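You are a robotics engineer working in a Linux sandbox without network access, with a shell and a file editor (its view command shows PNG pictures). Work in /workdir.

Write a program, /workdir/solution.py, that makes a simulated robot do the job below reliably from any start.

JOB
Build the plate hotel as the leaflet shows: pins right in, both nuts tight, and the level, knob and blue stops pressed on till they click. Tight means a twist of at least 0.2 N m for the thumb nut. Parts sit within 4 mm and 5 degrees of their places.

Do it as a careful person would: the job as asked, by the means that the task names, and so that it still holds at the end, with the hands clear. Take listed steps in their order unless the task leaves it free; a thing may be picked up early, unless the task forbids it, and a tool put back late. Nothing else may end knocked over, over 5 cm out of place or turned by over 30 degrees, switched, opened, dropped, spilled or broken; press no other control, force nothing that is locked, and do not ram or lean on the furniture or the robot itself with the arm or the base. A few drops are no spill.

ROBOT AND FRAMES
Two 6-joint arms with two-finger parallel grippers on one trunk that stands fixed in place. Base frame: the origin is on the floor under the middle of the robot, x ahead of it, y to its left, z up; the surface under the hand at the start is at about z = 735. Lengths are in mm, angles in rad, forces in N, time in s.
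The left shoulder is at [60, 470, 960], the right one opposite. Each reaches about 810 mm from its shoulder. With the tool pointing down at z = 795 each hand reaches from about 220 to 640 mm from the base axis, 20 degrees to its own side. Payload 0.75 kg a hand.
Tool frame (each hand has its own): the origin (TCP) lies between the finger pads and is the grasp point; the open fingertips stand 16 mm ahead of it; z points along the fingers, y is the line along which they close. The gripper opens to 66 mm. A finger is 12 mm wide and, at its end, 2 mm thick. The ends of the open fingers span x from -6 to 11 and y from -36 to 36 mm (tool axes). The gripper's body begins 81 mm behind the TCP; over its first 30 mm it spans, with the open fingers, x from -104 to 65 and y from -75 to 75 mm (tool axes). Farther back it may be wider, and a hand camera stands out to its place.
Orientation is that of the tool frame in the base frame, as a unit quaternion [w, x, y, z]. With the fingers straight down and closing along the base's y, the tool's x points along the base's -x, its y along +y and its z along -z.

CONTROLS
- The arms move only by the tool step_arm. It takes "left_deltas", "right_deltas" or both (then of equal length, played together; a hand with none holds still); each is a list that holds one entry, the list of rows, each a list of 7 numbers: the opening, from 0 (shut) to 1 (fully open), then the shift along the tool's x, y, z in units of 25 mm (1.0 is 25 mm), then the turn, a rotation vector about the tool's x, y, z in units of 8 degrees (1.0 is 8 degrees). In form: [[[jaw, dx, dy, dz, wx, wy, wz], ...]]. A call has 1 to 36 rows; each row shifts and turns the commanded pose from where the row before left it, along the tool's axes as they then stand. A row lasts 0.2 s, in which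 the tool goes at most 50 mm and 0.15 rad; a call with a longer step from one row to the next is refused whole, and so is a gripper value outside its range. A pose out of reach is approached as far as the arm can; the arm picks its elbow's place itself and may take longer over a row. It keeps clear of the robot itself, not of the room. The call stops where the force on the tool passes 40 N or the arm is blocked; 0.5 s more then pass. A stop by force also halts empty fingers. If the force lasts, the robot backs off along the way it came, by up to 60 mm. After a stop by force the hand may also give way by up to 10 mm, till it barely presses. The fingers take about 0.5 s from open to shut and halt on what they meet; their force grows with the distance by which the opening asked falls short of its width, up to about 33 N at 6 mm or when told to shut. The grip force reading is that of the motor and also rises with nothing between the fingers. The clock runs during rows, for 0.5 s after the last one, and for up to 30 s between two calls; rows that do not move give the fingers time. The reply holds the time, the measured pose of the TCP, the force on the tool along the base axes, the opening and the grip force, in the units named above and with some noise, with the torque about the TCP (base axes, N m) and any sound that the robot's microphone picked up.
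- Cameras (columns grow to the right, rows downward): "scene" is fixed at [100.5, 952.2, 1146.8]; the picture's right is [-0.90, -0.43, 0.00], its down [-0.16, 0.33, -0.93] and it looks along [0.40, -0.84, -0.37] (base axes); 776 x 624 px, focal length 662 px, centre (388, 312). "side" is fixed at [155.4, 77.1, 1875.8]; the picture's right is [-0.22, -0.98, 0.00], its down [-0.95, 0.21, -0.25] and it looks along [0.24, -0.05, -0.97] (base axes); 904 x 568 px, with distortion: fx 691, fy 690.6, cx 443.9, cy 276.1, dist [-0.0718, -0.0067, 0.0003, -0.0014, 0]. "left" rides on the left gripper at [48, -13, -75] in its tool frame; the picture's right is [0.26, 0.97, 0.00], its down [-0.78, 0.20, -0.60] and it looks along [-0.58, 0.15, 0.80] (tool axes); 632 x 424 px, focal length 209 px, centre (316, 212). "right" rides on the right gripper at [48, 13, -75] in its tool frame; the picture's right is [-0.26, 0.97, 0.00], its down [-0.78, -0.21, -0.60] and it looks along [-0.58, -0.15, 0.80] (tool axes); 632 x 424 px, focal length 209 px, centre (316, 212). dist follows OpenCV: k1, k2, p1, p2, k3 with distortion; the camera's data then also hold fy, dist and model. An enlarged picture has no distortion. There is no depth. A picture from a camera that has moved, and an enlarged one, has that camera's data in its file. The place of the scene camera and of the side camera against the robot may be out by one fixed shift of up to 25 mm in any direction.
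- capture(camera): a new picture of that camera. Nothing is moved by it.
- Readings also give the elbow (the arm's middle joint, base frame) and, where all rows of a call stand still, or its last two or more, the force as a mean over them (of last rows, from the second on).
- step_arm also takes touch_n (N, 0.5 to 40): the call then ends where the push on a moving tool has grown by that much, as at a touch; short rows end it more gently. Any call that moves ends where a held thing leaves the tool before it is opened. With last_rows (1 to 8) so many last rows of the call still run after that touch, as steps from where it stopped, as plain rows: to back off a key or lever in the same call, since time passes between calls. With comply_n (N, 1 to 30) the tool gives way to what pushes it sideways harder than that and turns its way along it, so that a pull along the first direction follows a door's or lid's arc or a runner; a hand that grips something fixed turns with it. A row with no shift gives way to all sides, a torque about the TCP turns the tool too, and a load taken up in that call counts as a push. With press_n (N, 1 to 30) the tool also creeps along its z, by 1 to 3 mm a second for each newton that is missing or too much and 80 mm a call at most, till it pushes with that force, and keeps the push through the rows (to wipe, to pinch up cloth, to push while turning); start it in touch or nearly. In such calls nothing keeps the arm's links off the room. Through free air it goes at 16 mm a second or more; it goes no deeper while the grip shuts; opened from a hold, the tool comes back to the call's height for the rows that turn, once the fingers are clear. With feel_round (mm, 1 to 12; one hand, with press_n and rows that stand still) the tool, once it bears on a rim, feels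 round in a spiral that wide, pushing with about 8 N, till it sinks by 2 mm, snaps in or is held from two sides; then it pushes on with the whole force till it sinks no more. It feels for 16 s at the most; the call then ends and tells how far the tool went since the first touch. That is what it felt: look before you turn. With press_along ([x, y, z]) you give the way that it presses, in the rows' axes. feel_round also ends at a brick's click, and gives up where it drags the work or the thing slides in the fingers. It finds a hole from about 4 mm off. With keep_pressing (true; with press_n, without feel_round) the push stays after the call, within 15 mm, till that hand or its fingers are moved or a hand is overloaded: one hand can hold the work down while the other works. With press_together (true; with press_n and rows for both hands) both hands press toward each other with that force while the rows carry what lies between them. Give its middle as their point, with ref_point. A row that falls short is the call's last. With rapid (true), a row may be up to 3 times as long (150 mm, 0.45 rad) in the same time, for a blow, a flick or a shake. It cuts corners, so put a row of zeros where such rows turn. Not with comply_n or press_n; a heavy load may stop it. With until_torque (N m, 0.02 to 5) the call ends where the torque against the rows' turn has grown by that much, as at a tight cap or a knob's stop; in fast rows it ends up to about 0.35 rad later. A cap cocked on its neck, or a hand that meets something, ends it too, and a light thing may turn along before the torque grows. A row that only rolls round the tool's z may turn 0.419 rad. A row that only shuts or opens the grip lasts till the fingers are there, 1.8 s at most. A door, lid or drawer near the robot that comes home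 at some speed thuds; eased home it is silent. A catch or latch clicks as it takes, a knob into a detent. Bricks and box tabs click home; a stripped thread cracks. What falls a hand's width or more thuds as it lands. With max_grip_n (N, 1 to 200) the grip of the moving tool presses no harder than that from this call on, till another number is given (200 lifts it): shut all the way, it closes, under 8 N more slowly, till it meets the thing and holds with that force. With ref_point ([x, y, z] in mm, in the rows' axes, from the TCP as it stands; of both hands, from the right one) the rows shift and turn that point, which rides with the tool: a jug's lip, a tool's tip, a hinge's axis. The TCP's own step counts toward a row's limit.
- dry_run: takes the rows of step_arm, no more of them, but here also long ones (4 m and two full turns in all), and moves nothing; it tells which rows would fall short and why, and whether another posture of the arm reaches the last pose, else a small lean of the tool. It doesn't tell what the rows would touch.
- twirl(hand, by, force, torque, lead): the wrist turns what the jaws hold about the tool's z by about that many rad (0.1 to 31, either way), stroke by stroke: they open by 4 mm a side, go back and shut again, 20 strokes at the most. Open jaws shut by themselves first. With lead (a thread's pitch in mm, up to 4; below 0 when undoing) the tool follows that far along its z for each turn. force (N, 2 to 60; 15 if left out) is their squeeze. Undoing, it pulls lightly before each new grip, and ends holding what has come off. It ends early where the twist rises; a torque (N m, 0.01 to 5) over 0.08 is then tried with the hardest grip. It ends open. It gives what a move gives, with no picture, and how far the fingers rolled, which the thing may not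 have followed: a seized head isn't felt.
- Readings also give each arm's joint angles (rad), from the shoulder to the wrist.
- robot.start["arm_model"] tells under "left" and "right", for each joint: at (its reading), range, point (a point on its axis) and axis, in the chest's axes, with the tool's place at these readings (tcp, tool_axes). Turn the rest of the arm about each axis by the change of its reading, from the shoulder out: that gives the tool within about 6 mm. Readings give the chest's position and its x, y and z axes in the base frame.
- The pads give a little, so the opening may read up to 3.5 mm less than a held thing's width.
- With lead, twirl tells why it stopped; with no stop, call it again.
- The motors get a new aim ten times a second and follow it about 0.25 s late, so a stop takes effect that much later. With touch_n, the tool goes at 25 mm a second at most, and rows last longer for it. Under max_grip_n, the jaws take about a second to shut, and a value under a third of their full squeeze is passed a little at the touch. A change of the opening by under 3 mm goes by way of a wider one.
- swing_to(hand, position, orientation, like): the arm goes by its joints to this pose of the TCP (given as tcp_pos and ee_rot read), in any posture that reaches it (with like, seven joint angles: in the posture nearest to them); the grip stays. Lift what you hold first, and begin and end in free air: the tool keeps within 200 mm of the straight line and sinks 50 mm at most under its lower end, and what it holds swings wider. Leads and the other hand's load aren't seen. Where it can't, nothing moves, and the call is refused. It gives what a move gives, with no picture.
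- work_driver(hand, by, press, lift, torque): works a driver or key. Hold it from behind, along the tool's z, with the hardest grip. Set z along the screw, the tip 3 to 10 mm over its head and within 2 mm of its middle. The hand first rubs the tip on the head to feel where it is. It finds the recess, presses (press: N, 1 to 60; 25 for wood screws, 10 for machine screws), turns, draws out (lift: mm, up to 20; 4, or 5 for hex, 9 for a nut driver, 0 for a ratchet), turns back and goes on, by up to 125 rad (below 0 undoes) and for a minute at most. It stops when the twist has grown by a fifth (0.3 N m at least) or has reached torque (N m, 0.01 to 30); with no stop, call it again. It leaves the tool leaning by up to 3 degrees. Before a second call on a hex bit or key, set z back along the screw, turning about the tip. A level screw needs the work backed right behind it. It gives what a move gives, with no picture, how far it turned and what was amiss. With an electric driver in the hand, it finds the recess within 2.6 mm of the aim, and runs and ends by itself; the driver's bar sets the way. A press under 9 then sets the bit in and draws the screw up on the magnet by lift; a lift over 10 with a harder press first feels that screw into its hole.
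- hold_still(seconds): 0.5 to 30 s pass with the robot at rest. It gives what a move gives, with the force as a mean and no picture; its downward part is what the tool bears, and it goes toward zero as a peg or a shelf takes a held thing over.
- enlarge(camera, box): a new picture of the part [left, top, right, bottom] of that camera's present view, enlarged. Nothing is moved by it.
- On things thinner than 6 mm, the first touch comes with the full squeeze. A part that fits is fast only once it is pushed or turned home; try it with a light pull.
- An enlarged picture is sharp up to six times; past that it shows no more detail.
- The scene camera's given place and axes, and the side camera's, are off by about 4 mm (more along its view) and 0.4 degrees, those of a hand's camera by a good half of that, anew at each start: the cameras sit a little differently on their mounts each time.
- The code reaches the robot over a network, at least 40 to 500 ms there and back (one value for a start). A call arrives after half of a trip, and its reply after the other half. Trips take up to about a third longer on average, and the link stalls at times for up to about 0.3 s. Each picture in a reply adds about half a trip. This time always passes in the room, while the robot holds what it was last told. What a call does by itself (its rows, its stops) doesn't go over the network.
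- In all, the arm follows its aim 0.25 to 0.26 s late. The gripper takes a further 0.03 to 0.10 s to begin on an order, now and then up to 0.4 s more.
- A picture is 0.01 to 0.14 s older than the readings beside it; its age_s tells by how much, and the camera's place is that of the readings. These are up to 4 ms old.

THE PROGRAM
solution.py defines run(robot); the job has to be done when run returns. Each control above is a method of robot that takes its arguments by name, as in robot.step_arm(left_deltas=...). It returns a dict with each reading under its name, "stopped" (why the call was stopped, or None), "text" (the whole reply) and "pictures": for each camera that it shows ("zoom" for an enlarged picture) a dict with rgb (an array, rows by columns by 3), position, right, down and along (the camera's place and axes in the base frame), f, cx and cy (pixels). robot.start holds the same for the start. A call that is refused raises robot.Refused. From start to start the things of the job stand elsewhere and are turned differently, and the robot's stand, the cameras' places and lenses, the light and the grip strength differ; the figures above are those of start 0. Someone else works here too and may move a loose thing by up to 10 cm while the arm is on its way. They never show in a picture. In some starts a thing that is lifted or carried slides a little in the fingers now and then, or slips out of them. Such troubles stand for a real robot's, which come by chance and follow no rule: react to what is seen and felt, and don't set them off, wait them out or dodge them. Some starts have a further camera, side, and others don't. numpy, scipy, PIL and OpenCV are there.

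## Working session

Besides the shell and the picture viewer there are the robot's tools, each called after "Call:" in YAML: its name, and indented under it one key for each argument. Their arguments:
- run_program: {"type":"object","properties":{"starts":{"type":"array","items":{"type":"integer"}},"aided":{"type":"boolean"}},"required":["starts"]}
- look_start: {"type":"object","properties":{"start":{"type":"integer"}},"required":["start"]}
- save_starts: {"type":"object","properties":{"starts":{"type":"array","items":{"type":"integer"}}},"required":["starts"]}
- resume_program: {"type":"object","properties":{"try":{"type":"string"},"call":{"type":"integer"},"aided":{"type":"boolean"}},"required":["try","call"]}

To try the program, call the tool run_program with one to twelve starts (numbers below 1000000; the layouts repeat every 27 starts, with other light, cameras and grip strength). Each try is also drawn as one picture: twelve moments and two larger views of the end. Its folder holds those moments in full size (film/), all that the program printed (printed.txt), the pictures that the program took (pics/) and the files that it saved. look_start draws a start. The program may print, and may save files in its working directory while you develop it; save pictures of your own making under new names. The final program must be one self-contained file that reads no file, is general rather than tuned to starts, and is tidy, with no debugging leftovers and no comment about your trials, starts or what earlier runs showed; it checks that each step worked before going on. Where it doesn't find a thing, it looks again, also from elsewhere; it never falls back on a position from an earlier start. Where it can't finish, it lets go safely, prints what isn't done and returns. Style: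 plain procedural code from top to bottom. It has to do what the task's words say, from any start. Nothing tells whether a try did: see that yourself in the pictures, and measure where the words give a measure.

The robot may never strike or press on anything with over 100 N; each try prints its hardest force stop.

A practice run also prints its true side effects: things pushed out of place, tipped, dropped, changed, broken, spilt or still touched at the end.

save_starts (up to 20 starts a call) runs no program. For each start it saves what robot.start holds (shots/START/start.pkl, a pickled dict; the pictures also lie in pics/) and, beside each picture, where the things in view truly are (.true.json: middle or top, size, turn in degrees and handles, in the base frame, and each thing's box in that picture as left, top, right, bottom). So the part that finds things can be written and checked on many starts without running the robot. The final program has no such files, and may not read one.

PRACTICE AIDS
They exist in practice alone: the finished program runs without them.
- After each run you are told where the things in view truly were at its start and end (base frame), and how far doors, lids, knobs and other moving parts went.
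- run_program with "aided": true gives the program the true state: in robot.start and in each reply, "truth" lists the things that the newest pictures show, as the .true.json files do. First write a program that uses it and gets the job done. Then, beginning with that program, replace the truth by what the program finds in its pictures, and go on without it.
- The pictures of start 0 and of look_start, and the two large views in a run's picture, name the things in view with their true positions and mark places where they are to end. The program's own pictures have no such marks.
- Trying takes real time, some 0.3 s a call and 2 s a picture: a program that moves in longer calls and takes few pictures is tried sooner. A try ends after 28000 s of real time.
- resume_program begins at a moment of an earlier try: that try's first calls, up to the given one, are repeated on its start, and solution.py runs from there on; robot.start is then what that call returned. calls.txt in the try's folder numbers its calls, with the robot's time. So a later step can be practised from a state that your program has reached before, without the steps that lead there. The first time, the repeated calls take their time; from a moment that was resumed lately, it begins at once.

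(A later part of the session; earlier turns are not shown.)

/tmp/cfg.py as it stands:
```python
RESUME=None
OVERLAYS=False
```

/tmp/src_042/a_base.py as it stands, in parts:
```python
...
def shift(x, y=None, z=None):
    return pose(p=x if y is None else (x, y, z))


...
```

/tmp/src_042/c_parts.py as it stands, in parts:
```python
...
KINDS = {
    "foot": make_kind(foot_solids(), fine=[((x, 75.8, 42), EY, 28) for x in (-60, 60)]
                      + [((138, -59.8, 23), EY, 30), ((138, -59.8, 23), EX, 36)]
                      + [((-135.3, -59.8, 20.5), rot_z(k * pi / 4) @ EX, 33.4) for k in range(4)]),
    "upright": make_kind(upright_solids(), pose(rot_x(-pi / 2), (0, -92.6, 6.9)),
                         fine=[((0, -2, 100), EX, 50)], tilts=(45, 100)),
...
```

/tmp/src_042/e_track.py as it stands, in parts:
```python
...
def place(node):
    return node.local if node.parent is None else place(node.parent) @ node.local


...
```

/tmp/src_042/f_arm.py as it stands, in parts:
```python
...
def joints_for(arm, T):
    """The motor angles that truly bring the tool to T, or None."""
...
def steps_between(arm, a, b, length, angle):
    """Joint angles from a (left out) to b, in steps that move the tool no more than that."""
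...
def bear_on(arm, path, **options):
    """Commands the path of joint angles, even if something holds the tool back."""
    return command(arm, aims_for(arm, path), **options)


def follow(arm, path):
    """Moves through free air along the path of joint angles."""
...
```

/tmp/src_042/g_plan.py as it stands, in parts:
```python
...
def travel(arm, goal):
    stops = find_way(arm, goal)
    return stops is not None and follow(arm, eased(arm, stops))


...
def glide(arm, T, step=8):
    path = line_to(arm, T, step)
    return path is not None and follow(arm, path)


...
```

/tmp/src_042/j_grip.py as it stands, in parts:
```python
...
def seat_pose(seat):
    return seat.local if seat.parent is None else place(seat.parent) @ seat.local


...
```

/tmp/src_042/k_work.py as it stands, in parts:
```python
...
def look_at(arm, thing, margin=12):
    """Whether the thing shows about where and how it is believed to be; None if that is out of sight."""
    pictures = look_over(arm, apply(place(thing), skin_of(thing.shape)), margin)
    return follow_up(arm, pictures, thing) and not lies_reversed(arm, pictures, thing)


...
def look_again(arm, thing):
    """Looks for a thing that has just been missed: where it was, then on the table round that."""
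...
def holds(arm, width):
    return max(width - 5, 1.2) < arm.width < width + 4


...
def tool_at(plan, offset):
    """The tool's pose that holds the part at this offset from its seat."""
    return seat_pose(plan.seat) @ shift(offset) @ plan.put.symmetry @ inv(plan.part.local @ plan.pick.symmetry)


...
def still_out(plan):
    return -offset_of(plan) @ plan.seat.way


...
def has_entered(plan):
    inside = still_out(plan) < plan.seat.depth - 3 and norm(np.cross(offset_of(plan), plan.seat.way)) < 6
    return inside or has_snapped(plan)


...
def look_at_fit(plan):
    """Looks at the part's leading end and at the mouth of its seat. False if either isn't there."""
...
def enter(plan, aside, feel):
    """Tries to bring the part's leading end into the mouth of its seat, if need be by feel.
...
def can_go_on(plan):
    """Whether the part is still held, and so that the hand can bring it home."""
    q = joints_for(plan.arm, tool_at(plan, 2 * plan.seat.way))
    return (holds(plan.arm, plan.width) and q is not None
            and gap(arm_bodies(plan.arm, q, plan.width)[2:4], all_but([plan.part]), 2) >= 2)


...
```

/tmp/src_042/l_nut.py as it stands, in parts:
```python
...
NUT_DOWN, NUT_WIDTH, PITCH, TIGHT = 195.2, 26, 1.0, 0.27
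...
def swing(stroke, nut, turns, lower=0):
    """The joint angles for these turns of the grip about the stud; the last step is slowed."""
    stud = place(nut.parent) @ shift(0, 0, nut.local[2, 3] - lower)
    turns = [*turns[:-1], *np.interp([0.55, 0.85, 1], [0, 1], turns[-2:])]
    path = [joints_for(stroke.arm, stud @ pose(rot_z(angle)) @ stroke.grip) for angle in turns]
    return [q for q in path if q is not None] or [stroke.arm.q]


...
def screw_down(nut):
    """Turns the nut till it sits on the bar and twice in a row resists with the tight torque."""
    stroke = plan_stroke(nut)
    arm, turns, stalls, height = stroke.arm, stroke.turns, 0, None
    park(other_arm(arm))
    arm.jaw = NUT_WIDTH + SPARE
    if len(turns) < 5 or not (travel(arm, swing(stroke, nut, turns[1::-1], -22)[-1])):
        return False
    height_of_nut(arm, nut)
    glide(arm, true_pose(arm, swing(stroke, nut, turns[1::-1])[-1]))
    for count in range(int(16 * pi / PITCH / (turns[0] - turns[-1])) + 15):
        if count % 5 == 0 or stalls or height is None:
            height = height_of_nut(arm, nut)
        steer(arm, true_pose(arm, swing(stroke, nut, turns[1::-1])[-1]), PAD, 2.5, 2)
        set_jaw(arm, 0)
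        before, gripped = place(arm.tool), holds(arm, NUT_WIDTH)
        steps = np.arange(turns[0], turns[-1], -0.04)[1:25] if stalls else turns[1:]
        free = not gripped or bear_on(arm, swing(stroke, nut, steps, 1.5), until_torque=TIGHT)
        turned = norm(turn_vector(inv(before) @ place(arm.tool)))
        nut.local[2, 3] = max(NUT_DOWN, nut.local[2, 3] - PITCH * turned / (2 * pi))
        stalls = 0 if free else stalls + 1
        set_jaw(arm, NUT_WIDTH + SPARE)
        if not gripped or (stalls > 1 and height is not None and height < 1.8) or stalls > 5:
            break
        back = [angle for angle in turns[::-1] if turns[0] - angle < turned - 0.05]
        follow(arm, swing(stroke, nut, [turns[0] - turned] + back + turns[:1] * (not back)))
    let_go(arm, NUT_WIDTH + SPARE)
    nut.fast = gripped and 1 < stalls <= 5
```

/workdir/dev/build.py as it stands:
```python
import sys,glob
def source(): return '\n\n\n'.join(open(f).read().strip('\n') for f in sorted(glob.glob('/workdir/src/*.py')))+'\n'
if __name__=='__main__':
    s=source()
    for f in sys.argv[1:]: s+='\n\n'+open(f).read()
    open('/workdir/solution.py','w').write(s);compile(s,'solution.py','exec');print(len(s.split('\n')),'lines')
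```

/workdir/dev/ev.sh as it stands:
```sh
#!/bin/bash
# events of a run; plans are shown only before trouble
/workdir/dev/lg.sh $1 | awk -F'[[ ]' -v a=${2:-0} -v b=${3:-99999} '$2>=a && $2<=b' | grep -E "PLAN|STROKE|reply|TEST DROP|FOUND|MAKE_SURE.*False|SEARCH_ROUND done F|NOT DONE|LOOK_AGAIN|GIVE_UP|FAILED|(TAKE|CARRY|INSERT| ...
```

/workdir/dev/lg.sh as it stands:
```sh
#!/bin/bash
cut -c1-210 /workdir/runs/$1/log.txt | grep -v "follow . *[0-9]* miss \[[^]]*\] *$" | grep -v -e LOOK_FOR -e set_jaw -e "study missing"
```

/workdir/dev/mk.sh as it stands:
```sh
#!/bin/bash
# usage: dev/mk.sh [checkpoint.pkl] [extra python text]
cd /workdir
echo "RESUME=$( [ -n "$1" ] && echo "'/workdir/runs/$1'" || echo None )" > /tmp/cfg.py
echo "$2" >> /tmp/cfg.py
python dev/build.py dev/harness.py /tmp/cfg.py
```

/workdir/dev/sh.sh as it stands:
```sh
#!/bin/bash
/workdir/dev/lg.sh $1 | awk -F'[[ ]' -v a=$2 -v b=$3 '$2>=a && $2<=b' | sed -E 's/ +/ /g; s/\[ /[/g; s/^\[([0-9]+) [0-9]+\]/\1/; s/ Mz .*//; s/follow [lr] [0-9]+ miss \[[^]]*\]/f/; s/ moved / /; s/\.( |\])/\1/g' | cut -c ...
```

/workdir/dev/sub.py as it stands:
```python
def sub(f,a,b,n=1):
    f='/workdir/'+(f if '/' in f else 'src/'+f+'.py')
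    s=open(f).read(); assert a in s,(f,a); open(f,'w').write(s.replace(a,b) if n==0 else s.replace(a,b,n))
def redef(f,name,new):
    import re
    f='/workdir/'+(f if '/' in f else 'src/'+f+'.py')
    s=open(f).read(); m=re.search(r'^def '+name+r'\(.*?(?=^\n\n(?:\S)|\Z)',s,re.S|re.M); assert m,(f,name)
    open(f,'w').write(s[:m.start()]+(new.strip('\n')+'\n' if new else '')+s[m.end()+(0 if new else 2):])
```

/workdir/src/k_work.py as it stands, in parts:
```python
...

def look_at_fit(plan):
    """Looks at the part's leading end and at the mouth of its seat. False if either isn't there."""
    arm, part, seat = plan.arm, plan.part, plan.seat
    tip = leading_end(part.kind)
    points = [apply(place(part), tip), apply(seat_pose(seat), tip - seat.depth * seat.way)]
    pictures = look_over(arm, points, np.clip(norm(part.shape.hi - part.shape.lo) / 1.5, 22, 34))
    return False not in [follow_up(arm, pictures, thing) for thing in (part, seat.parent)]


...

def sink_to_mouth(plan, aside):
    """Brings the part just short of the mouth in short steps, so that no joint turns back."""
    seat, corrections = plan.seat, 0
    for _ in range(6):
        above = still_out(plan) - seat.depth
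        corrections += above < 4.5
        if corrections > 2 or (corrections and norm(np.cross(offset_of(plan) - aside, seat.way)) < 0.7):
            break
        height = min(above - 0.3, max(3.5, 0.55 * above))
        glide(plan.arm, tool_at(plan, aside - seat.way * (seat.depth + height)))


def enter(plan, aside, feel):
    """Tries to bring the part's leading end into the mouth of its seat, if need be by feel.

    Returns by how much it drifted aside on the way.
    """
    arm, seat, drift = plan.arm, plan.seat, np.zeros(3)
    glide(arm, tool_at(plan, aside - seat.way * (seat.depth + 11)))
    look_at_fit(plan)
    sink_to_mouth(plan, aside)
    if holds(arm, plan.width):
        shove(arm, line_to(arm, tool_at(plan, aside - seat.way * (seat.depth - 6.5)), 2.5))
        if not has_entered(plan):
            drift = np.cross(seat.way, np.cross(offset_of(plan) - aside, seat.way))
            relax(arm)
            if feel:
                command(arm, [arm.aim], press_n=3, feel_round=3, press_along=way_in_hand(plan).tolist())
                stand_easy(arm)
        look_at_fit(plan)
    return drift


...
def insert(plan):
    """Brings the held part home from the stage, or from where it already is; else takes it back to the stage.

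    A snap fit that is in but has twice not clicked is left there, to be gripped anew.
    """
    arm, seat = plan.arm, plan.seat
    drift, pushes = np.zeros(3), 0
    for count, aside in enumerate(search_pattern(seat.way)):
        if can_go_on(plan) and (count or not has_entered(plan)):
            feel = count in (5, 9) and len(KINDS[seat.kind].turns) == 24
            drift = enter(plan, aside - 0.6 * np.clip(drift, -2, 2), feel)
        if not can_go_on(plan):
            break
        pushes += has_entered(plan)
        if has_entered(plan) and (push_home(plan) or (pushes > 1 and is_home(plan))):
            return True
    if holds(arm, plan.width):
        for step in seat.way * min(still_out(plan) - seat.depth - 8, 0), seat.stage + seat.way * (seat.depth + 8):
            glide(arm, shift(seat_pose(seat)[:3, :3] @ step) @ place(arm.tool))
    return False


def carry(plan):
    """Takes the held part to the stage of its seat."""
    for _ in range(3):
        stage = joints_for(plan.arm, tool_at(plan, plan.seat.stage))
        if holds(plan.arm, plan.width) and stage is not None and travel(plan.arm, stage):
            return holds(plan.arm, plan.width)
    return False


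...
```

```bash
cd /workdir; cat > /tmp/e.py <<'E'
exec(open('/workdir/dev/sub.py').read())
sub('k_work','''def sink_to_mouth(plan, aside):''','''def hover(plan, aside):
    """Holds the part a little before the mouth of its seat. False if the hand cannot."""
    for height in 11, 5:
        if can_go_on(plan) and glide(plan.arm, tool_at(plan, aside - plan.seat.way * (plan.seat.depth + height))):
            plan.outside = plan.arm.q
            return True
    return False


def sink_to_mouth(plan, aside):''')
sub('k_work','''    glide(arm, tool_at(plan, aside - seat.way * (seat.depth + 11)))
    look_at_fit(plan)
''','''    look_at_fit(plan)
''')
sub('k_work','''        if can_go_on(plan) and (count or not has_entered(plan)):
            feel = count in (5, 9) and len(KINDS[seat.kind].turns) == 24
            drift = enter(plan, aside - 0.6 * np.clip(drift, -2, 2), feel)
''','''        if count or not has_entered(plan):
            aside = aside - 0.6 * np.clip(drift, -2, 2)
            if not hover(plan, aside):
                break
            drift = enter(plan, aside, count in (5, 9) and len(KINDS[seat.kind].turns) == 24)
''')
sub('k_work','''    if holds(arm, plan.width):
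        for step in seat.way * min(still_out(plan) - seat.depth - 8, 0), seat.stage + seat.way * (seat.depth + 8):
            glide(arm, shift(seat_pose(seat)[:3, :3] @ step) @ place(arm.tool))
    return False
''','''    if holds(arm, plan.width):
        follow(arm, steps_between(arm, arm.q, plan.outside, 8, 0.1))
        glide(arm, shift(seat_pose(seat)[:3, :3] @ (seat.stage + seat.way * (seat.depth + 8))) @ place(arm.tool))
    return False
''')
sub('k_work','''        stage = joints_for(plan.arm, tool_at(plan, plan.seat.stage))
        if holds(plan.arm, plan.width) and stage is not None and travel(plan.arm, stage):
''','''        plan.outside = joints_for(plan.arm, tool_at(plan, plan.seat.stage))
        if holds(plan.arm, plan.width) and plan.outside is not None and travel(plan.arm, plan.outside):
''')
E
python /tmp/e.py; bash dev/sh.sh 044_start107 594 660 | cut -c1-150 | head -70
```

```text
594 FOUND nest [311 -419 755] up [0 -0 1] yaw 151
594 MAKE_SURE nest True
594 SEARCH_ROUND done True
594 GIVE_UP None
594 PLAN nest@[311 -419] right -> [389 -42 799] | pick lean 30 az -120 cam top c 0.2+0.0 | put lean 30 az -1 cam top c 0.1+0.0 | total 0.7 0
597 see nest True [0.1 0.2 0.6] 0.4 n 411 0.89/354/3 0.90/354/2 0.89/354/3
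602 GRASP True
604 see nest True [0.3 0.5 0.6] 0.3 n 334 0.88/280/3 0.87/281/1 0.87/279/0
604 TAKE True
605 f off [3.5 -24.3 25.3] rot [-0.5 -0.3 -0.7] w 29.4 F [-3 -4 -1]
605 CARRY True
607 see nest True [0 -0 0.1] 0.2 n 332 0.89/272/1 0.89/273/0 0.89/274/0
607 see upright True [0.5 0.5 -0.1] 0.2 n 91 0.93/75/2 0.93/77/1 0.94/77/0
608 f off [-4.4 -2 34.7] rot [-0.4 -0 0.4] w 29.4 F [-3 -5 -1]
610 see nest True [-0 -0 0] 0.1 n 317 0.87/266/1 0.88/267/1 0.88/267/0
610 see upright True [0.1 -0 -0.5] 0.1 n 88 0.92/72/2 0.93/73/1 0.93/73/0
611 f off [-3 -0 30.9] rot [0.5 0.3 0.4] w 29.4 F [1 2 0]
612 f off [3 -0.3 25.4] rot [-0.1 -0 -0.2] w 29.4 F [-1 -0 0]
613 f off [0.3 0.2 24 ] rot [-0.3 -0.1 0.1] w 29.4 F [-4 -6 -1]
614 shove None w 29.4 off [-0.1 0.8 15.2] rot [0.1 -0.1 -0.1] w 29.4 F [-0 1 0]
616 see nest True [0 -0 -0] 0.1 n 326 0.86/264/0 0.85/264/0 0.85/264/0
616 see upright True [0.6 0.2 0.1] 0.3 n 81 0.96/59/5 0.94/59/1 0.94/59/0
617 shove None w 29.4 off [-0.2 -2.1 5.6] rot [0.4 -0.1 -0.2] w 29.4 F [-9 -10 8]
618 press None w 29.4 off [0.5 -3.2 5.4] rot [0.1 -0.5 -0.2] w 29.4 F [-1 -3 1]
619 relax None w 29.4 off [0.3 -3.1 5.6] rot [0.1 -0.4 -0.1] w 29.4 F [-0 1 -0]
621 see nest True [1.4 -0.2 -4.2] 8.2 n 333 0.38/127/11 0.84/252/6 0.83/251/1
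621 see upright True [-1.9 -0.2 0.1] 1.0 n 80 0.66/45/4 0.93/59/0 0.94/59/0
621 PUSH_HOME False
622 f off [1.4 -1.2 32.8] rot [0.2 -0.3 0.4] w 29.4 F [0 1 -4]
624 see nest True [-0.2 -0 0.9] 1.1 n 316 0.89/261/21 0.88/263/1 0.89/265/0
624 see upright True [-0.2 -0 -0.2] 0.2 n 93 0.94/73/1 0.92/72/1 0.94/73/0
625 f off [-1.2 -0 30.2] rot [-0 0.5 -0.3] w 29.4 F [1 1 0]
626 f off [0 0.6 26.3] rot [0.1 -0.2 0.1] w 29.4 F [0 -1 -0]
627 f off [-0.3 -0.6 25 ] rot [-0 -0.1 0.2] w 29.4 F [2 3 -3]
628 shove None w 29.4 off [-2.5 -1.2 16.1] rot [0.1 0.3 -0 ] w 29.4 F [-1 -1 -1]
630 see nest True [1.8 -0 -4.4] 8.3 n 329 0.43/140/12 0.83/229/6 0.83/234/1
630 see upright True [1.9 0 0.9] 0.1 n 79 0.80/49/4 0.91/52/0 0.84/50/0
631 f off [-1.3 -0 31.7] rot [0 -0.1 0 ] w 29.4 F [-4 -6 -2]
633 see nest True [0 0 0] 0.2 n 303 0.88/229/1 0.88/230/0 0.88/229/0
633 see upright True [0.1 0.1 -1.1] 0.3 n 105 0.84/65/5 0.75/67/3 0.77/67/1
634 f off [0.4 0 28.6] rot [0.1 0.2 0.1] w 29.4 F [-2 -2 0]
635 f off [1 -0.1 24.8] rot [-0.2 -0.2 -0.4] w 29.4 F [-4 -3 -1]
636 f off [-1 -0.2 23.8] rot [0.1 0.1 0.5] w 29.4 F [3 6 -3]
637 f off [-0 0 24.2] rot [0.1 0.1 -0.2] w 29.4 F [-4 -2 -0]
638 shove None w 29.4 off [-0.1 -1.5 17.2] rot [-0.2 -0 -0.6] w 29.4 F [-2 0 0]
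640 see nest True [0.4 0.2 -1.9] 3.0 n 318 0.67/178/4 0.85/227/2 0.85/230/0
640 see upright True [-0.3 0.1 0.5] 0.3 n 91 0.87/61/9 0.85/62/1 0.90/64/0
641 shove None w 29.4 off [-0.2 -4.8 -4.2] rot [-0.6 -0.5 -0.3] w 29.4 F [-6 -6 -1]
642 press None w 29.4 off [-0.1 -5.1 -4.8] rot [-0.9 -0.5 -0.3] w 29.4 F [0 1 0]
643 relax None w 29.4 off [-0.2 -5.1 -4.3] rot [-0.9 -0.5 -0.4] w 29.4 F [-1 -0 -1]
645 see nest True [8.5 -0.3 -8.9] 23.9 n 317 0.21/58/7 0.36/103/33 0.75/226/5
645 see upright True [0 -0.3 0.5] 0.4 n 75 0.87/58/5 0.85/58/0 0.85/58/0
645 PUSH_HOME False
646 f off [0.5 0.5 26.3] rot [22.8 -1.2 0.1] w 29.4 F [0 1 -5]
647 f off [1.2 -21.2 29.5] rot [23.4 -1 -0.6] w 29.4 F [4 6 -3]
647 INSERT False
648 CARRY True
650 see nest True [-0 -0 -0] 0.1 n 334 0.87/286/0 0.88/285/0 0.87/285/0
654 shove None w 29.4 
655 relax None w 29.4 
659 see nest True [-0.3 0.2 0.5] 0.2 n 371 0.91/330/0 0.91/330/0 0.91/330/0
659 GIVE_UP None
659 PLAN nest@[502 -241] right -> [389 -42 799] | pick lean 30 az -29 cam top c 0.2+0.0 | put lean 30 az -1 cam top c 0.1+0.8 | total 1.6 0.
```

```bash
cd /workdir; cat > /tmp/e.py <<'E'
exec(open('/workdir/dev/sub.py').read())
sub('l_nut','''        free = not gripped or bear_on(arm, swing(stroke, nut, steps, 1.5), until_torque=TIGHT)
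''','''        lower = 5 if nut.local[2, 3] > NUT_DOWN + 4.5 else 1.5
        free = not gripped or bear_on(arm, swing(stroke, nut, steps, lower), until_torque=TIGHT)
''')
sub('l_nut','''    """Turns the nut till it sits on the bar and twice in a row resists with the tight torque."""
''','''    """Turns the nut till it sits on the bar and twice in a row resists with the tight torque.

    Till its thread has well caught, the nut is borne down on so that it cannot ride off the stud.
    """
''')
sub('l_nut','''    nut.fast = gripped and 1 < stalls <= 5
''','''    nut.fast = gripped and 1 < stalls <= 5
    if not (gripped or look_at(arm, nut)):
        look_again(arm, nut)
''')
E
python /tmp/e.py; tail -5 src/l_nut.py; sleep 420; cat /tmp/surv.txt | cut -c1-250
```

```text
        follow(arm, swing(stroke, nut, [turns[0] - turned] + back + turns[:1] * (not back)))
    let_go(arm, NUT_WIDTH + SPARE)
    nut.fast = gripped and 1 < stalls <= 5
    if not (gripped or look_at(arm, nut)):
        look_again(arm, nut)
040_start100 [[3.0, 4.0, 2.0], [0.0, -2.0, -1.0]] [] []
040_start101 [[2.0, 1.0, 1.0], [3.0, 1.0, -1.0]] [] ['13l:upri!:0.63/113/1', '29r:upri!:0.63/120/2', '29r:nest!:0.63/171/1']
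040_start57 [[-1.0, -5.0, -2.0], [3.0, 2.0, 4.0]] [] []
040_start58 [[-0.0, 0.0, 2.0], [-4.0, -0.0, -1.0]] [] ['13l:pin!:0.63/116/3', '29r:nest!:0.60/149/3', '32r:post!:0.65/125/3']
040_start81 [[4.0, 1.0, 5.0], [-0.0, -2.0, 0.0]] [] []
040_start91 [[3.0, -0.0, -1.0], [-3.0, -2.0, 2.0]] [] ['13l:upri!:0.64/108/1']
040_start92 [[1.0, -1.0, -0.0], [5.0, 0.0, -2.0]] [] []
040_start96 [[1.0, -2.0, 4.0], [-4.0, -1.0, -1.0]] [] ['13l:upri!:0.64/113/1']
042_start2 [[2.0, -2.0, -1.0], [2.0, 1.0, -0.0]] ['post'] ['29r:nest!:0.60/135/1']
042_start3 [[-1.0, -6.0, -2.0], [3.0, 2.0, 4.0]] ['nest'] []
042_start4 [[0.0, 0.0, 2.0], [-4.0, -0.0, -1.0]] [] ['13l:upri!:0.61/114/0']
042_start5 [[1.0, 1.0, 0.0], [1.0, 1.0, -2.0]] [] ['13l:upri!:0.55/108/2']
042_start6 [[5.0, -1.0, -1.0], [1.0, 0.0, 2.0]] [] ['29r:nest!:0.65/137/1']
042_start7 [[-1.0, -0.0, 1.0], [1.0, -1.0, 4.0]] [] ['29r:upri!:0.64/123/3']
043_start2 [[2.0, -2.0, -1.0], [2.0, 1.0, -0.0]] [] ['29r:nest!:0.64/132/0']
043_start3 [[-1.0, -5.0, -2.0], [3.0, 2.0, 4.0]] ['nest'] []
043_start5 [[1.0, 1.0, 0.0], [1.0, 1.0, -2.0]] [] ['13l:upri!:0.64/105/3']
```

```bash
cd /workdir; for s in 102 103 106 107 108; do echo == $s; bash dev/ev.sh 044_start$s | grep -v "^  ok" | cut -c1-130; done; python dev/stat.py upright,pin,bar,nut,knob,stop,post,level,target '044_*'
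```

```text
== 102
974 PLAN target@[589 -375] right -> [344 -117 793] t 0.1
     1007 CHECKPOINT 1007 end
== 103
948 PLAN target@[627 -362] right -> [390 -174 793] t 0.1
     981 CHECKPOINT 981 end
== 106
32 PLAN upright@[487 -335] right -> [531 -85 749] t 0.5
     43 FOUND upright [487 -386 747] up [-0 -0 1] yaw -180
     43 LOOK_AGAIN None
     43 TAKE False
955 PLAN target@[573 -465] right -> [397 -165 793] t 0.1
     990 CHECKPOINT 990 end
== 107
576 PLAN nest@[313 -419] right -> [389 -41 799] t 0.7
     584 reply ['stopped in row 7 (right hand): the held thing left the tool']
     584 glide FAILED
     586 CARRY False
     591 FOUND nest [311 -418 756] up [-0 0 1] yaw 151
     594 FOUND nest [311 -419 755] up [0 -0 1] yaw 151
     594 GIVE_UP None
594 PLAN nest@[311 -419] right -> [389 -42 799] t 0.7
     621 PUSH_HOME False
     645 PUSH_HOME False
     647 INSERT False
     659 GIVE_UP None
700 PLAN nest@[301 435] left -> [390 79 799] t 0.8
     709 reply ['stopped in row 7 (left hand): the held thing left the tool']
     709 glide FAILED
     711 CARRY False
     716 FOUND nest [300 435 756] up [-0 0 1] yaw 159
     719 FOUND nest [301 435 756] up [-0 -0 1] yaw 159
     719 GIVE_UP None
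861 PLAN nest@[293 269] left -> [310 275 735] t 0.0
     873 FOUND nest [292 238 755] up [0 -0 1] yaw -96
     873 LOOK_AGAIN None
     873 TAKE False
1002 PLAN post@[651 -226] right -> [348 -119 748] t 0.7
     1014 reply ['stopped in row 1 (right hand): the held thing left the tool']
     1014 CARRY False
     1019 FOUND post [644 -253 753] up [1 -0 0.3] yaw 74
     1022 FOUND post [643 -253 755] up [1 0 0.3] yaw 73
     1022 GIVE_UP None
1081 PLAN target@[519 -339] right -> [348 -119 792] t 0.1
     1116 CHECKPOINT 1116 end
== 108
1017 PLAN stop@[644 424] left -> [348 26 894] t 1.0
     1035 FOUND stop [623 368 744] up [0 -0 1] yaw 10
     1035 LOOK_AGAIN None
     1035 TAKE False
1161 PLAN target@[674 -264] right -> [381 -172 793] t 0.3
     1196 CHECKPOINT 1196 end
[(('bar', False), 1), (('bar', True), 6), (('knob', True), 6), (('level', True), 5), (('nut', False), 5), (('nut', True), 9), (('pin', False), 1), (('pin', True), 13), (('post', True), 5), (('stop', False), 1), (('stop', True), 21), (('target', True), 5), (('upright', False), 1), (('upright', True), 14)]
start108  439 bar z935 l lean 45 az -90 low t3.0 pushes 4 True first 0.5 0. 18.8
start102  244 nut z951 r lean 30 az 45 low t1.8 pushes 3 True first -1.6 1. 7.2
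start106  259 nut z951 r lean 22 az 46 low t0.9 pushes 3 True first 0.1 0.2 2.7
start107  381 nut z951 r lean 30 az 45 low t1.2 pushes 3 True first -0.6 1.1 4.5
start109  440 nut z951 r lean 15 az 45 low t1.7 pushes 3 True first -1.4 -0. 6.5
start108  607 nut z951 l lean 30 az -46 low t1.0 pushes 4 True first 0.4 0.4 6.1
start106  129 pin z769 l lean 38 az 0 top t1.7 pushes 3 True first 5.4 -29. -0.3
start107  964 stop z894 r lean 31 az 71 low t1.6 pushes 3 True first -3.5 0.7 7.2
start102   63 upright z749 r lean 68 az 0 top t0.6 pushes 3 True first -0.7 2.3 37.2
```

```bash
cd /workdir; pkill -f t_survey_all; tail -n +18 /tmp/surv.txt | cut -c1-200; bash dev/mk.sh "" "OVERLAYS=False"; python -m pyflakes solution.py 2>/dev/null | head
```

```text
043_start7 [[-1.0, -0.0, 1.0], [1.0, -1.0, 4.0]] [] ['29r:upri!:0.56/123/1', '29r:nest!:0.60/91/0']
2640 lines
```

Call:
run_program:
  starts: [110,111,112,113,114,115,116,117]

```text
start 110: the program ran to its end; ended at 1598 s after 1073 calls; force stops 0; side effects: none; picture: runs/045_start110/film.png
truly, at the start (base frame, mm): hotel foot middle [405.0, -80.0, 762.0], turned -90.0 degrees; slotted upright middle [456.0, 214.0, 747.0], turned 8.0 degrees; locking pin middle [224.0, 45.0, 743.0], turned -104.0 degrees; plate nest middle [293.0, 203.0, 755.0], turned -72.0 degrees; plate nest middle [296.0, 378.0, 755.0], turned 104.0 degrees; slotted upright middle [428.0, -373.0, 747.0], turned -180.0 degrees; locking pin middle [248.0, -231.0, 743.0], turned -90.0 degrees; plate nest middle [282.0, -325.0, 755.0], turned -82.0 degrees; plate nest middle [286.0, -483.0, 755.0], turned -61.0 degrees; tie bar middle [222.0, -91.0, 746.0], turned -110.0 degrees; target post middle [489.0, -573.0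, 764.0], turned -27.0 degrees; camera target middle [517.0, -513.0, 771.0], turned 12.0 degrees; thumb nut middle [600.0, -59.0, 744.0], turned -81.0 degrees; plate stop middle [600.0, 217.0, 744.0], turned -34.0 degrees; plate stop middle [532.0, 196.0, 744.0], turned -17.0 degrees; thumb nut middle [545.0, -297.0, 744.0], turned 114.0 degrees
truly, at the end (base frame, mm): hotel foot middle [405.0, -80.0, 762.0], turned -90.0 degrees; slotted upright middle [474.0, -20.0, 853.0], turned -90.0 degrees; locking pin middle [465.0, -21.0, 768.0], turned -89.0 degrees; plate nest middle [385.0, -20.0, 886.0], turned -90.0 degrees; plate nest middle [387.0, -20.0, 816.0], turned -90.0 degrees; slotted upright middle [474.0, -140.0, 853.0], turned -90.0 degrees; locking pin middle [465.0, -140.0, 768.0], turned -90.0 degrees; plate nest middle [386.0, -140.0, 886.0], turned -90.0 degrees; plate nest middle [387.0, -139.0, 816.0], turned -90.0 degrees; tie bar middle [477.0, -81.0, 945.0], turned -89.0 degrees; target post middle [346.0, -218.0, 778.0], turned 90.0 degrees; camera target middle [346.0, -217.0, 823.0], turned 90.0 degrees; thumb nut middle [477.0, -21.0, 953.0], turned 168.0 degrees; plate stop middle [310.0, -20.0, 903.0], turned -135.0 degrees; plate stop middle [312.0, -20.0, 833.0], turned -63.0 degrees; thumb nut middle [477.0, -140.0, 953.0], turned -21.0 degrees
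calls 1073 t 1598 built 19

start 111: the program ran to its end; ended at 1494 s after 1007 calls; force stops 0; side effects: none; picture: runs/045_start111/film.png
truly, at the start (base frame, mm): hotel foot middle [455.0, -30.0, 762.0], turned -90.0 degrees; slotted upright middle [485.0, 281.0, 747.0], turned 6.0 degrees; locking pin middle [278.0, 101.0, 743.0], turned -68.0 degrees; plate nest middle [334.0, 262.0, 755.0], turned -82.0 degrees; plate nest middle [365.0, 478.0, 755.0], turned 88.0 degrees; slotted upright middle [478.0, -333.0, 747.0], turned 178.0 degrees; locking pin middle [270.0, -159.0, 743.0], turned -100.0 degrees; plate nest middle [324.0, -268.0, 755.0], turned -100.0 degrees; plate nest middle [344.0, -476.0, 755.0], turned -36.0 degrees; tie bar middle [272.0, -45.0, 746.0], turned -109.0 degrees; target post middle [743.0, -216.0, 764.0], turned -5.0 degrees; camera target middle [568.0, -467.0, 771.0], turned -13.0 degrees; thumb nut middle [621.0, 176.0, 744.0], turned -64.0 degrees; plate stop middle [574.0, 201.0, 744.0], turned -4.0 degrees; plate stop middle [565.0, 267.0, 744.0], turned -21.0 degrees; thumb nut middle [590.0, -247.0, 744.0], turned 53.0 degrees
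truly, at the end (base frame, mm): hotel foot middle [467.0, -25.0, 762.0], turned -95.0 degrees; slotted upright middle [541.0, 29.0, 853.0], turned -95.0 degrees; locking pin middle [530.0, 30.0, 768.0], turned -95.0 degrees; plate nest middle [452.0, 36.0, 886.0], turned -95.0 degrees; plate nest middle [454.0, 36.0, 816.0], turned -95.0 degrees; slotted upright middle [531.0, -90.0, 853.0], turned -95.0 degrees; locking pin middle [521.0, -90.0, 768.0], turned -92.0 degrees; plate nest middle [443.0, -83.0, 886.0], turned -95.0 degrees; plate nest middle [444.0, -82.0, 816.0], turned -95.0 degrees; tie bar middle [538.0, -31.0, 945.0], turned -94.0 degrees; target post middle [397.0, -158.0, 778.0], turned 85.0 degrees; camera target middle [397.0, -158.0, 823.0], turned 85.0 degrees; thumb nut middle [543.0, 29.0, 953.0], turned -106.0 degrees; plate stop middle [377.0, 41.0, 903.0], turned -114.0 degrees; plate stop middle [379.0, 42.0, 833.0], turned 137.0 degrees; thumb nut middle [534.0, -90.0, 953.0], turned 10.0 degrees
calls 1007 t 1494 built 19

start 112: the program ran to its end; ended at 1796 s after 995 calls; force stops 0; side effects: none; picture: runs/045_start112/film.png
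truly, at the start (base frame, mm): hotel foot middle [455.0, -30.0, 762.0], turned -90.0 degrees; slotted upright middle [481.0, 298.0, 747.0], turned -10.0 degrees; locking pin middle [305.0, 153.0, 743.0], turned -110.0 degrees; plate nest middle [324.0, 246.0, 755.0], turned -97.0 degrees; plate nest middle [325.0, 445.0, 755.0], turned -62.0 degrees; slotted upright middle [485.0, -339.0, 747.0], turned 180.0 degrees; locking pin middle [292.0, -170.0, 743.0], turned -80.0 degrees; plate nest middle [338.0, -276.0, 755.0], turned -99.0 degrees; plate nest middle [343.0, -453.0, 755.0], turned 77.0 degrees; tie bar middle [270.0, -44.0, 746.0], turned -71.0 degrees; target post middle [649.0, -155.0, 764.0], turned 139.0 degrees; camera target middle [669.0, -485.0, 771.0], turned -30.0 degrees; thumb nut middle [605.0, 167.0, 744.0], turned -45.0 degrees; plate stop middle [550.0, 256.0, 744.0], turned -95.0 degrees; plate stop middle [560.0, 206.0, 744.0], turned 173.0 degrees; thumb nut middle [680.0, -249.0, 744.0], turned 10.0 degrees
truly, at the end (base frame, mm): hotel foot middle [455.0, -30.0, 762.0], turned -90.0 degrees; slotted upright middle [524.0, 30.0, 853.0], turned -90.0 degrees; locking pin middle [515.0, 29.0, 768.0], turned -88.0 degrees; plate nest middle [437.0, 29.0, 816.0], turned -90.0 degrees; plate nest middle [435.0, 30.0, 886.0], turned -90.0 degrees; slotted upright middle [524.0, -90.0, 853.0], turned -90.0 degrees; locking pin middle [514.0, -89.0, 768.0], turned -92.0 degrees; plate nest middle [435.0, -90.0, 886.0], turned -90.0 degrees; plate nest middle [437.0, -90.0, 816.0], turned -90.0 degrees; tie bar middle [526.0, -30.0, 945.0], turned 91.0 degrees; target post middle [395.0, -168.0, 778.0], turned 89.0 degrees; camera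 target middle [395.0, -168.0, 823.0], turned 89.0 degrees; thumb nut middle [527.0, 30.0, 953.0], turned -109.0 degrees; plate stop middle [362.0, 29.0, 833.0], turned 54.0 degrees; plate stop middle [360.0, 30.0, 903.0], turned -53.0 degrees; thumb nut middle [527.0, -90.0, 953.0], turned 9.0 degrees
calls 995 t 1796 built 19

start 113: the program ran to its end; ended at 1794 s after 970 calls; force stops 0; side effects: none; picture: runs/045_start113/film.png
truly, at the start (base frame, mm): hotel foot middle [455.0, -30.0, 762.0], turned -90.0 degrees; slotted upright middle [496.0, 264.0, 747.0], turned 4.0 degrees; locking pin middle [296.0, 148.0, 743.0], turned -91.0 degrees; plate nest middle [322.0, 246.0, 755.0], turned 75.0 degrees; plate nest middle [320.0, 443.0, 755.0], turned 5.0 degrees; slotted upright middle [491.0, -324.0, 747.0], turned 180.0 degrees; locking pin middle [303.0, -189.0, 743.0], turned -81.0 degrees; plate nest middle [334.0, -305.0, 755.0], turned -114.0 degrees; plate nest middle [332.0, -505.0, 755.0], turned -77.0 degrees; tie bar middle [268.0, -45.0, 746.0], turned -97.0 degrees; target post middle [485.0, -537.0, 764.0], turned -66.0 degrees; camera target middle [572.0, -422.0, 771.0], turned -4.0 degrees; thumb nut middle [617.0, 118.0, 744.0], turned -43.0 degrees; plate stop middle [570.0, 168.0, 744.0], turned -2.0 degrees; plate stop middle [586.0, 301.0, 744.0], turned -94.0 degrees; thumb nut middle [550.0, -269.0, 744.0], turned -145.0 degrees
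truly, at the end (base frame, mm): hotel foot middle [455.0, -30.0, 762.0], turned -90.0 degrees; slotted upright middle [524.0, 30.0, 853.0], turned -90.0 degrees; locking pin middle [514.0, 29.0, 768.0], turned -88.0 degrees; plate nest middle [437.0, 30.0, 816.0], turned -90.0 degrees; plate nest middle [435.0, 29.0, 886.0], turned -90.0 degrees; slotted upright middle [524.0, -90.0, 853.0], turned -90.0 degrees; locking pin middle [515.0, -90.0, 768.0], turned -89.0 degrees; plate nest middle [437.0, -90.0, 816.0], turned -90.0 degrees; plate nest middle [435.0, -90.0, 886.0], turned -90.0 degrees; tie bar middle [527.0, -30.0, 945.0], turned 91.0 degrees; target post middle [395.0, -168.0, 778.0], turned -90.0 degrees; camera target middle [395.0, -168.0, 823.0], turned 90.0 degrees; thumb nut middle [527.0, 30.0, 953.0], turned -35.0 degrees; plate stop middle [360.0, 29.0, 903.0], turned -38.0 degrees; plate stop middle [362.0, 30.0, 833.0], turned -139.0 degrees; thumb nut middle [527.0, -90.0, 953.0], turned 83.0 degrees
calls 970 t 1794 built 19

start 114: the program ran to its end; ended at 1518 s after 965 calls; force stops 0; side effects: none; picture: runs/045_start114/film.png
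truly, at the start (base frame, mm): hotel foot middle [405.0, 20.0, 762.0], turned -90.0 degrees; slotted upright middle [445.0, 347.0, 747.0], turned -6.0 degrees; locking pin middle [252.0, 143.0, 743.0], turned -85.0 degrees; plate nest middle [306.0, 257.0, 755.0], turned -95.0 degrees; plate nest middle [276.0, 403.0, 755.0], turned 93.0 degrees; slotted upright middle [463.0, -281.0, 747.0], turned -177.0 degrees; locking pin middle [253.0, -146.0, 743.0], turned -90.0 degrees; plate nest middle [306.0, -223.0, 755.0], turned -88.0 degrees; plate nest middle [255.0, -404.0, 755.0], turned -4.0 degrees; tie bar middle [220.0, 12.0, 746.0], turned 106.0 degrees; target post middle [561.0, -517.0, 764.0], turned 87.0 degrees; camera target middle [594.0, -431.0, 771.0], turned -37.0 degrees; thumb nut middle [545.0, 196.0, 744.0], turned -82.0 degrees; plate stop middle [526.0, 252.0, 744.0], turned -103.0 degrees; plate stop middle [529.0, 327.0, 744.0], turned -173.0 degrees; thumb nut middle [612.0, -80.0, 744.0], turned -40.0 degrees
truly, at the end (base frame, mm): hotel foot middle [405.0, 20.0, 762.0], turned -90.0 degrees; slotted upright middle [474.0, 80.0, 853.0], turned -90.0 degrees; locking pin middle [465.0, 79.0, 768.0], turned -89.0 degrees; plate nest middle [385.0, 79.0, 886.0], turned -90.0 degrees; plate nest middle [387.0, 80.0, 816.0], turned -90.0 degrees; slotted upright middle [474.0, -40.0, 853.0], turned -90.0 degrees; locking pin middle [465.0, -39.0, 768.0], turned -93.0 degrees; plate nest middle [387.0, -40.0, 816.0], turned -90.0 degrees; plate nest middle [386.0, -39.0, 886.0], turned -90.0 degrees; tie bar middle [477.0, 19.0, 945.0], turned -90.0 degrees; target post middle [345.0, -118.0, 778.0], turned 90.0 degrees; camera target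 middle [345.0, -119.0, 823.0], turned -90.0 degrees; thumb nut middle [477.0, 80.0, 953.0], turned -164.0 degrees; plate stop middle [312.0, 80.0, 833.0], turned -81.0 degrees; plate stop middle [310.0, 79.0, 903.0], turned -168.0 degrees; thumb nut middle [477.0, -40.0, 953.0], turned -65.0 degrees
calls 965 t 1518 built 19

start 115: the program ran to its end; ended at 1560 s after 934 calls; force stops 0; side effects: none; picture: runs/045_start115/film.png
truly, at the start (base frame, mm): hotel foot middle [455.0, -30.0, 762.0], turned -90.0 degrees; slotted upright middle [485.0, 279.0, 747.0], turned 0.0 degrees; locking pin middle [304.0, 123.0, 743.0], turned -96.0 degrees; plate nest middle [331.0, 223.0, 755.0], turned -92.0 degrees; plate nest middle [346.0, 397.0, 755.0], turned 125.0 degrees; slotted upright middle [483.0, -332.0, 747.0], turned -178.0 degrees; locking pin middle [269.0, -152.0, 743.0], turned -80.0 degrees; plate nest middle [337.0, -279.0, 755.0], turned -83.0 degrees; plate nest middle [333.0, -422.0, 755.0], turned -88.0 degrees; tie bar middle [264.0, -23.0, 746.0], turned -87.0 degrees; target post middle [323.0, -544.0, 764.0], turned 31.0 degrees; camera target middle [479.0, -499.0, 771.0], turned 32.0 degrees; thumb nut middle [572.0, 182.0, 744.0], turned 62.0 degrees; plate stop middle [614.0, 134.0, 744.0], turned -172.0 degrees; plate stop middle [569.0, 227.0, 744.0], turned 112.0 degrees; thumb nut middle [607.0, -150.0, 744.0], turned -173.0 degrees
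truly, at the end (base frame, mm): hotel foot middle [455.0, -30.0, 762.0], turned -90.0 degrees; slotted upright middle [524.0, 30.0, 853.0], turned -90.0 degrees; locking pin middle [513.0, 29.0, 768.0], turned -89.0 degrees; plate nest middle [435.0, 30.0, 886.0], turned -90.0 degrees; plate nest middle [437.0, 30.0, 816.0], turned -90.0 degrees; slotted upright middle [524.0, -90.0, 853.0], turned -90.0 degrees; locking pin middle [515.0, -90.0, 768.0], turned -91.0 degrees; plate nest middle [437.0, -90.0, 816.0], turned -90.0 degrees; plate nest middle [435.0, -90.0, 886.0], turned -90.0 degrees; tie bar middle [526.0, -30.0, 945.0], turned -90.0 degrees; target post middle [395.0, -168.0, 778.0], turned -91.0 degrees; camera target middle [395.0, -168.0, 823.0], turned -91.0 degrees; thumb nut middle [527.0, 30.0, 953.0], turned 73.0 degrees; plate stop middle [360.0, 29.0, 903.0], turned 147.0 degrees; plate stop middle [362.0, 30.0, 833.0], turned -57.0 degrees; thumb nut middle [527.0, -90.0, 953.0], turned 111.0 degrees
calls 934 t 1560 built 19

start 116: the program ran to its end; ended at 1680 s after 1040 calls; force stops 0; side effects: none; picture: runs/045_start116/film.png
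truly, at the start (base frame, mm): hotel foot middle [455.0, -30.0, 762.0], turned -90.0 degrees; slotted upright middle [481.0, 294.0, 747.0], turned 2.0 degrees; locking pin middle [281.0, 90.0, 743.0], turned -79.0 degrees; plate nest middle [321.0, 250.0, 755.0], turned -81.0 degrees; plate nest middle [335.0, 446.0, 755.0], turned -97.0 degrees; slotted upright middle [498.0, -322.0, 747.0], turned -177.0 degrees; locking pin middle [295.0, -193.0, 743.0], turned -77.0 degrees; plate nest middle [328.0, -290.0, 755.0], turned -89.0 degrees; plate nest middle [340.0, -487.0, 755.0], turned -49.0 degrees; tie bar middle [276.0, -45.0, 746.0], turned -95.0 degrees; target post middle [754.0, -477.0, 764.0], turned -97.0 degrees; camera target middle [538.0, -517.0, 771.0], turned 22.0 degrees; thumb nut middle [613.0, 84.0, 744.0], turned -151.0 degrees; plate stop middle [566.0, 196.0, 744.0], turned 162.0 degrees; plate stop middle [539.0, 263.0, 744.0], turned 176.0 degrees; thumb nut middle [632.0, -156.0, 744.0], turned -121.0 degrees
truly, at the end (base frame, mm): hotel foot middle [456.0, -30.0, 762.0], turned -90.0 degrees; slotted upright middle [524.0, 30.0, 853.0], turned -90.0 degrees; locking pin middle [515.0, 30.0, 768.0], turned -89.0 degrees; plate nest middle [437.0, 30.0, 816.0], turned -90.0 degrees; plate nest middle [436.0, 30.0, 886.0], turned -90.0 degrees; slotted upright middle [525.0, -90.0, 853.0], turned -90.0 degrees; locking pin middle [515.0, -90.0, 768.0], turned -90.0 degrees; plate nest middle [436.0, -90.0, 886.0], turned -90.0 degrees; plate nest middle [437.0, -89.0, 816.0], turned -90.0 degrees; tie bar middle [527.0, -31.0, 945.0], turned -91.0 degrees; target post middle [396.0, -169.0, 778.0], turned -90.0 degrees; camera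 target middle [397.0, -169.0, 823.0], turned 90.0 degrees; thumb nut middle [527.0, 30.0, 953.0], turned -166.0 degrees; plate stop middle [361.0, 29.0, 903.0], turned -136.0 degrees; plate stop middle [362.0, 30.0, 833.0], turned 173.0 degrees; thumb nut middle [527.0, -90.0, 953.0], turned -160.0 degrees
calls 1040 t 1680 built 19

start 117: the program ran to its end; ended at 1715 s after 939 calls; force stops 0; side effects: none; picture: runs/045_start117/film.png
truly, at the start (base frame, mm): hotel foot middle [455.0, -30.0, 762.0], turned -90.0 degrees; slotted upright middle [521.0, 261.0, 747.0], turned 5.0 degrees; locking pin middle [297.0, 138.0, 743.0], turned -90.0 degrees; plate nest middle [363.0, 236.0, 755.0], turned -89.0 degrees; plate nest middle [341.0, 389.0, 755.0], turned 121.0 degrees; slotted upright middle [469.0, -322.0, 747.0], turned -179.0 degrees; locking pin middle [299.0, -148.0, 743.0], turned -90.0 degrees; plate nest middle [336.0, -275.0, 755.0], turned -85.0 degrees; plate nest middle [312.0, -423.0, 755.0], turned -90.0 degrees; tie bar middle [265.0, -12.0, 746.0], turned -76.0 degrees; target post middle [401.0, -557.0, 764.0], turned 175.0 degrees; camera target middle [464.0, -468.0, 771.0], turned -1.0 degrees; thumb nut middle [603.0, 122.0, 744.0], turned 31.0 degrees; plate stop middle [586.0, 243.0, 744.0], turned -77.0 degrees; plate stop middle [613.0, 171.0, 744.0], turned 99.0 degrees; thumb nut middle [581.0, -282.0, 744.0], turned 179.0 degrees
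truly, at the end (base frame, mm): hotel foot middle [455.0, -30.0, 762.0], turned -90.0 degrees; slotted upright middle [524.0, 30.0, 853.0], turned -90.0 degrees; locking pin middle [514.0, 30.0, 768.0], turned -89.0 degrees; plate nest middle [435.0, 30.0, 886.0], turned -90.0 degrees; plate nest middle [437.0, 30.0, 816.0], turned -90.0 degrees; slotted upright middle [524.0, -90.0, 853.0], turned -90.0 degrees; locking pin middle [514.0, -89.0, 768.0], turned -90.0 degrees; plate nest middle [437.0, -89.0, 816.0], turned -90.0 degrees; plate nest middle [436.0, -89.0, 886.0], turned -90.0 degrees; tie bar middle [527.0, -30.0, 945.0], turned -89.0 degrees; target post middle [395.0, -168.0, 778.0], turned 90.0 degrees; camera target middle [395.0, -168.0, 823.0], turned 90.0 degrees; thumb nut middle [527.0, 30.0, 953.0], turned 2.0 degrees; plate stop middle [362.0, 31.0, 833.0], turned 154.0 degrees; plate stop middle [360.0, 30.0, 903.0], turned 37.0 degrees; thumb nut middle [527.0, -90.0, 953.0], turned 162.0 degrees
calls 939 t 1715 built 19
```

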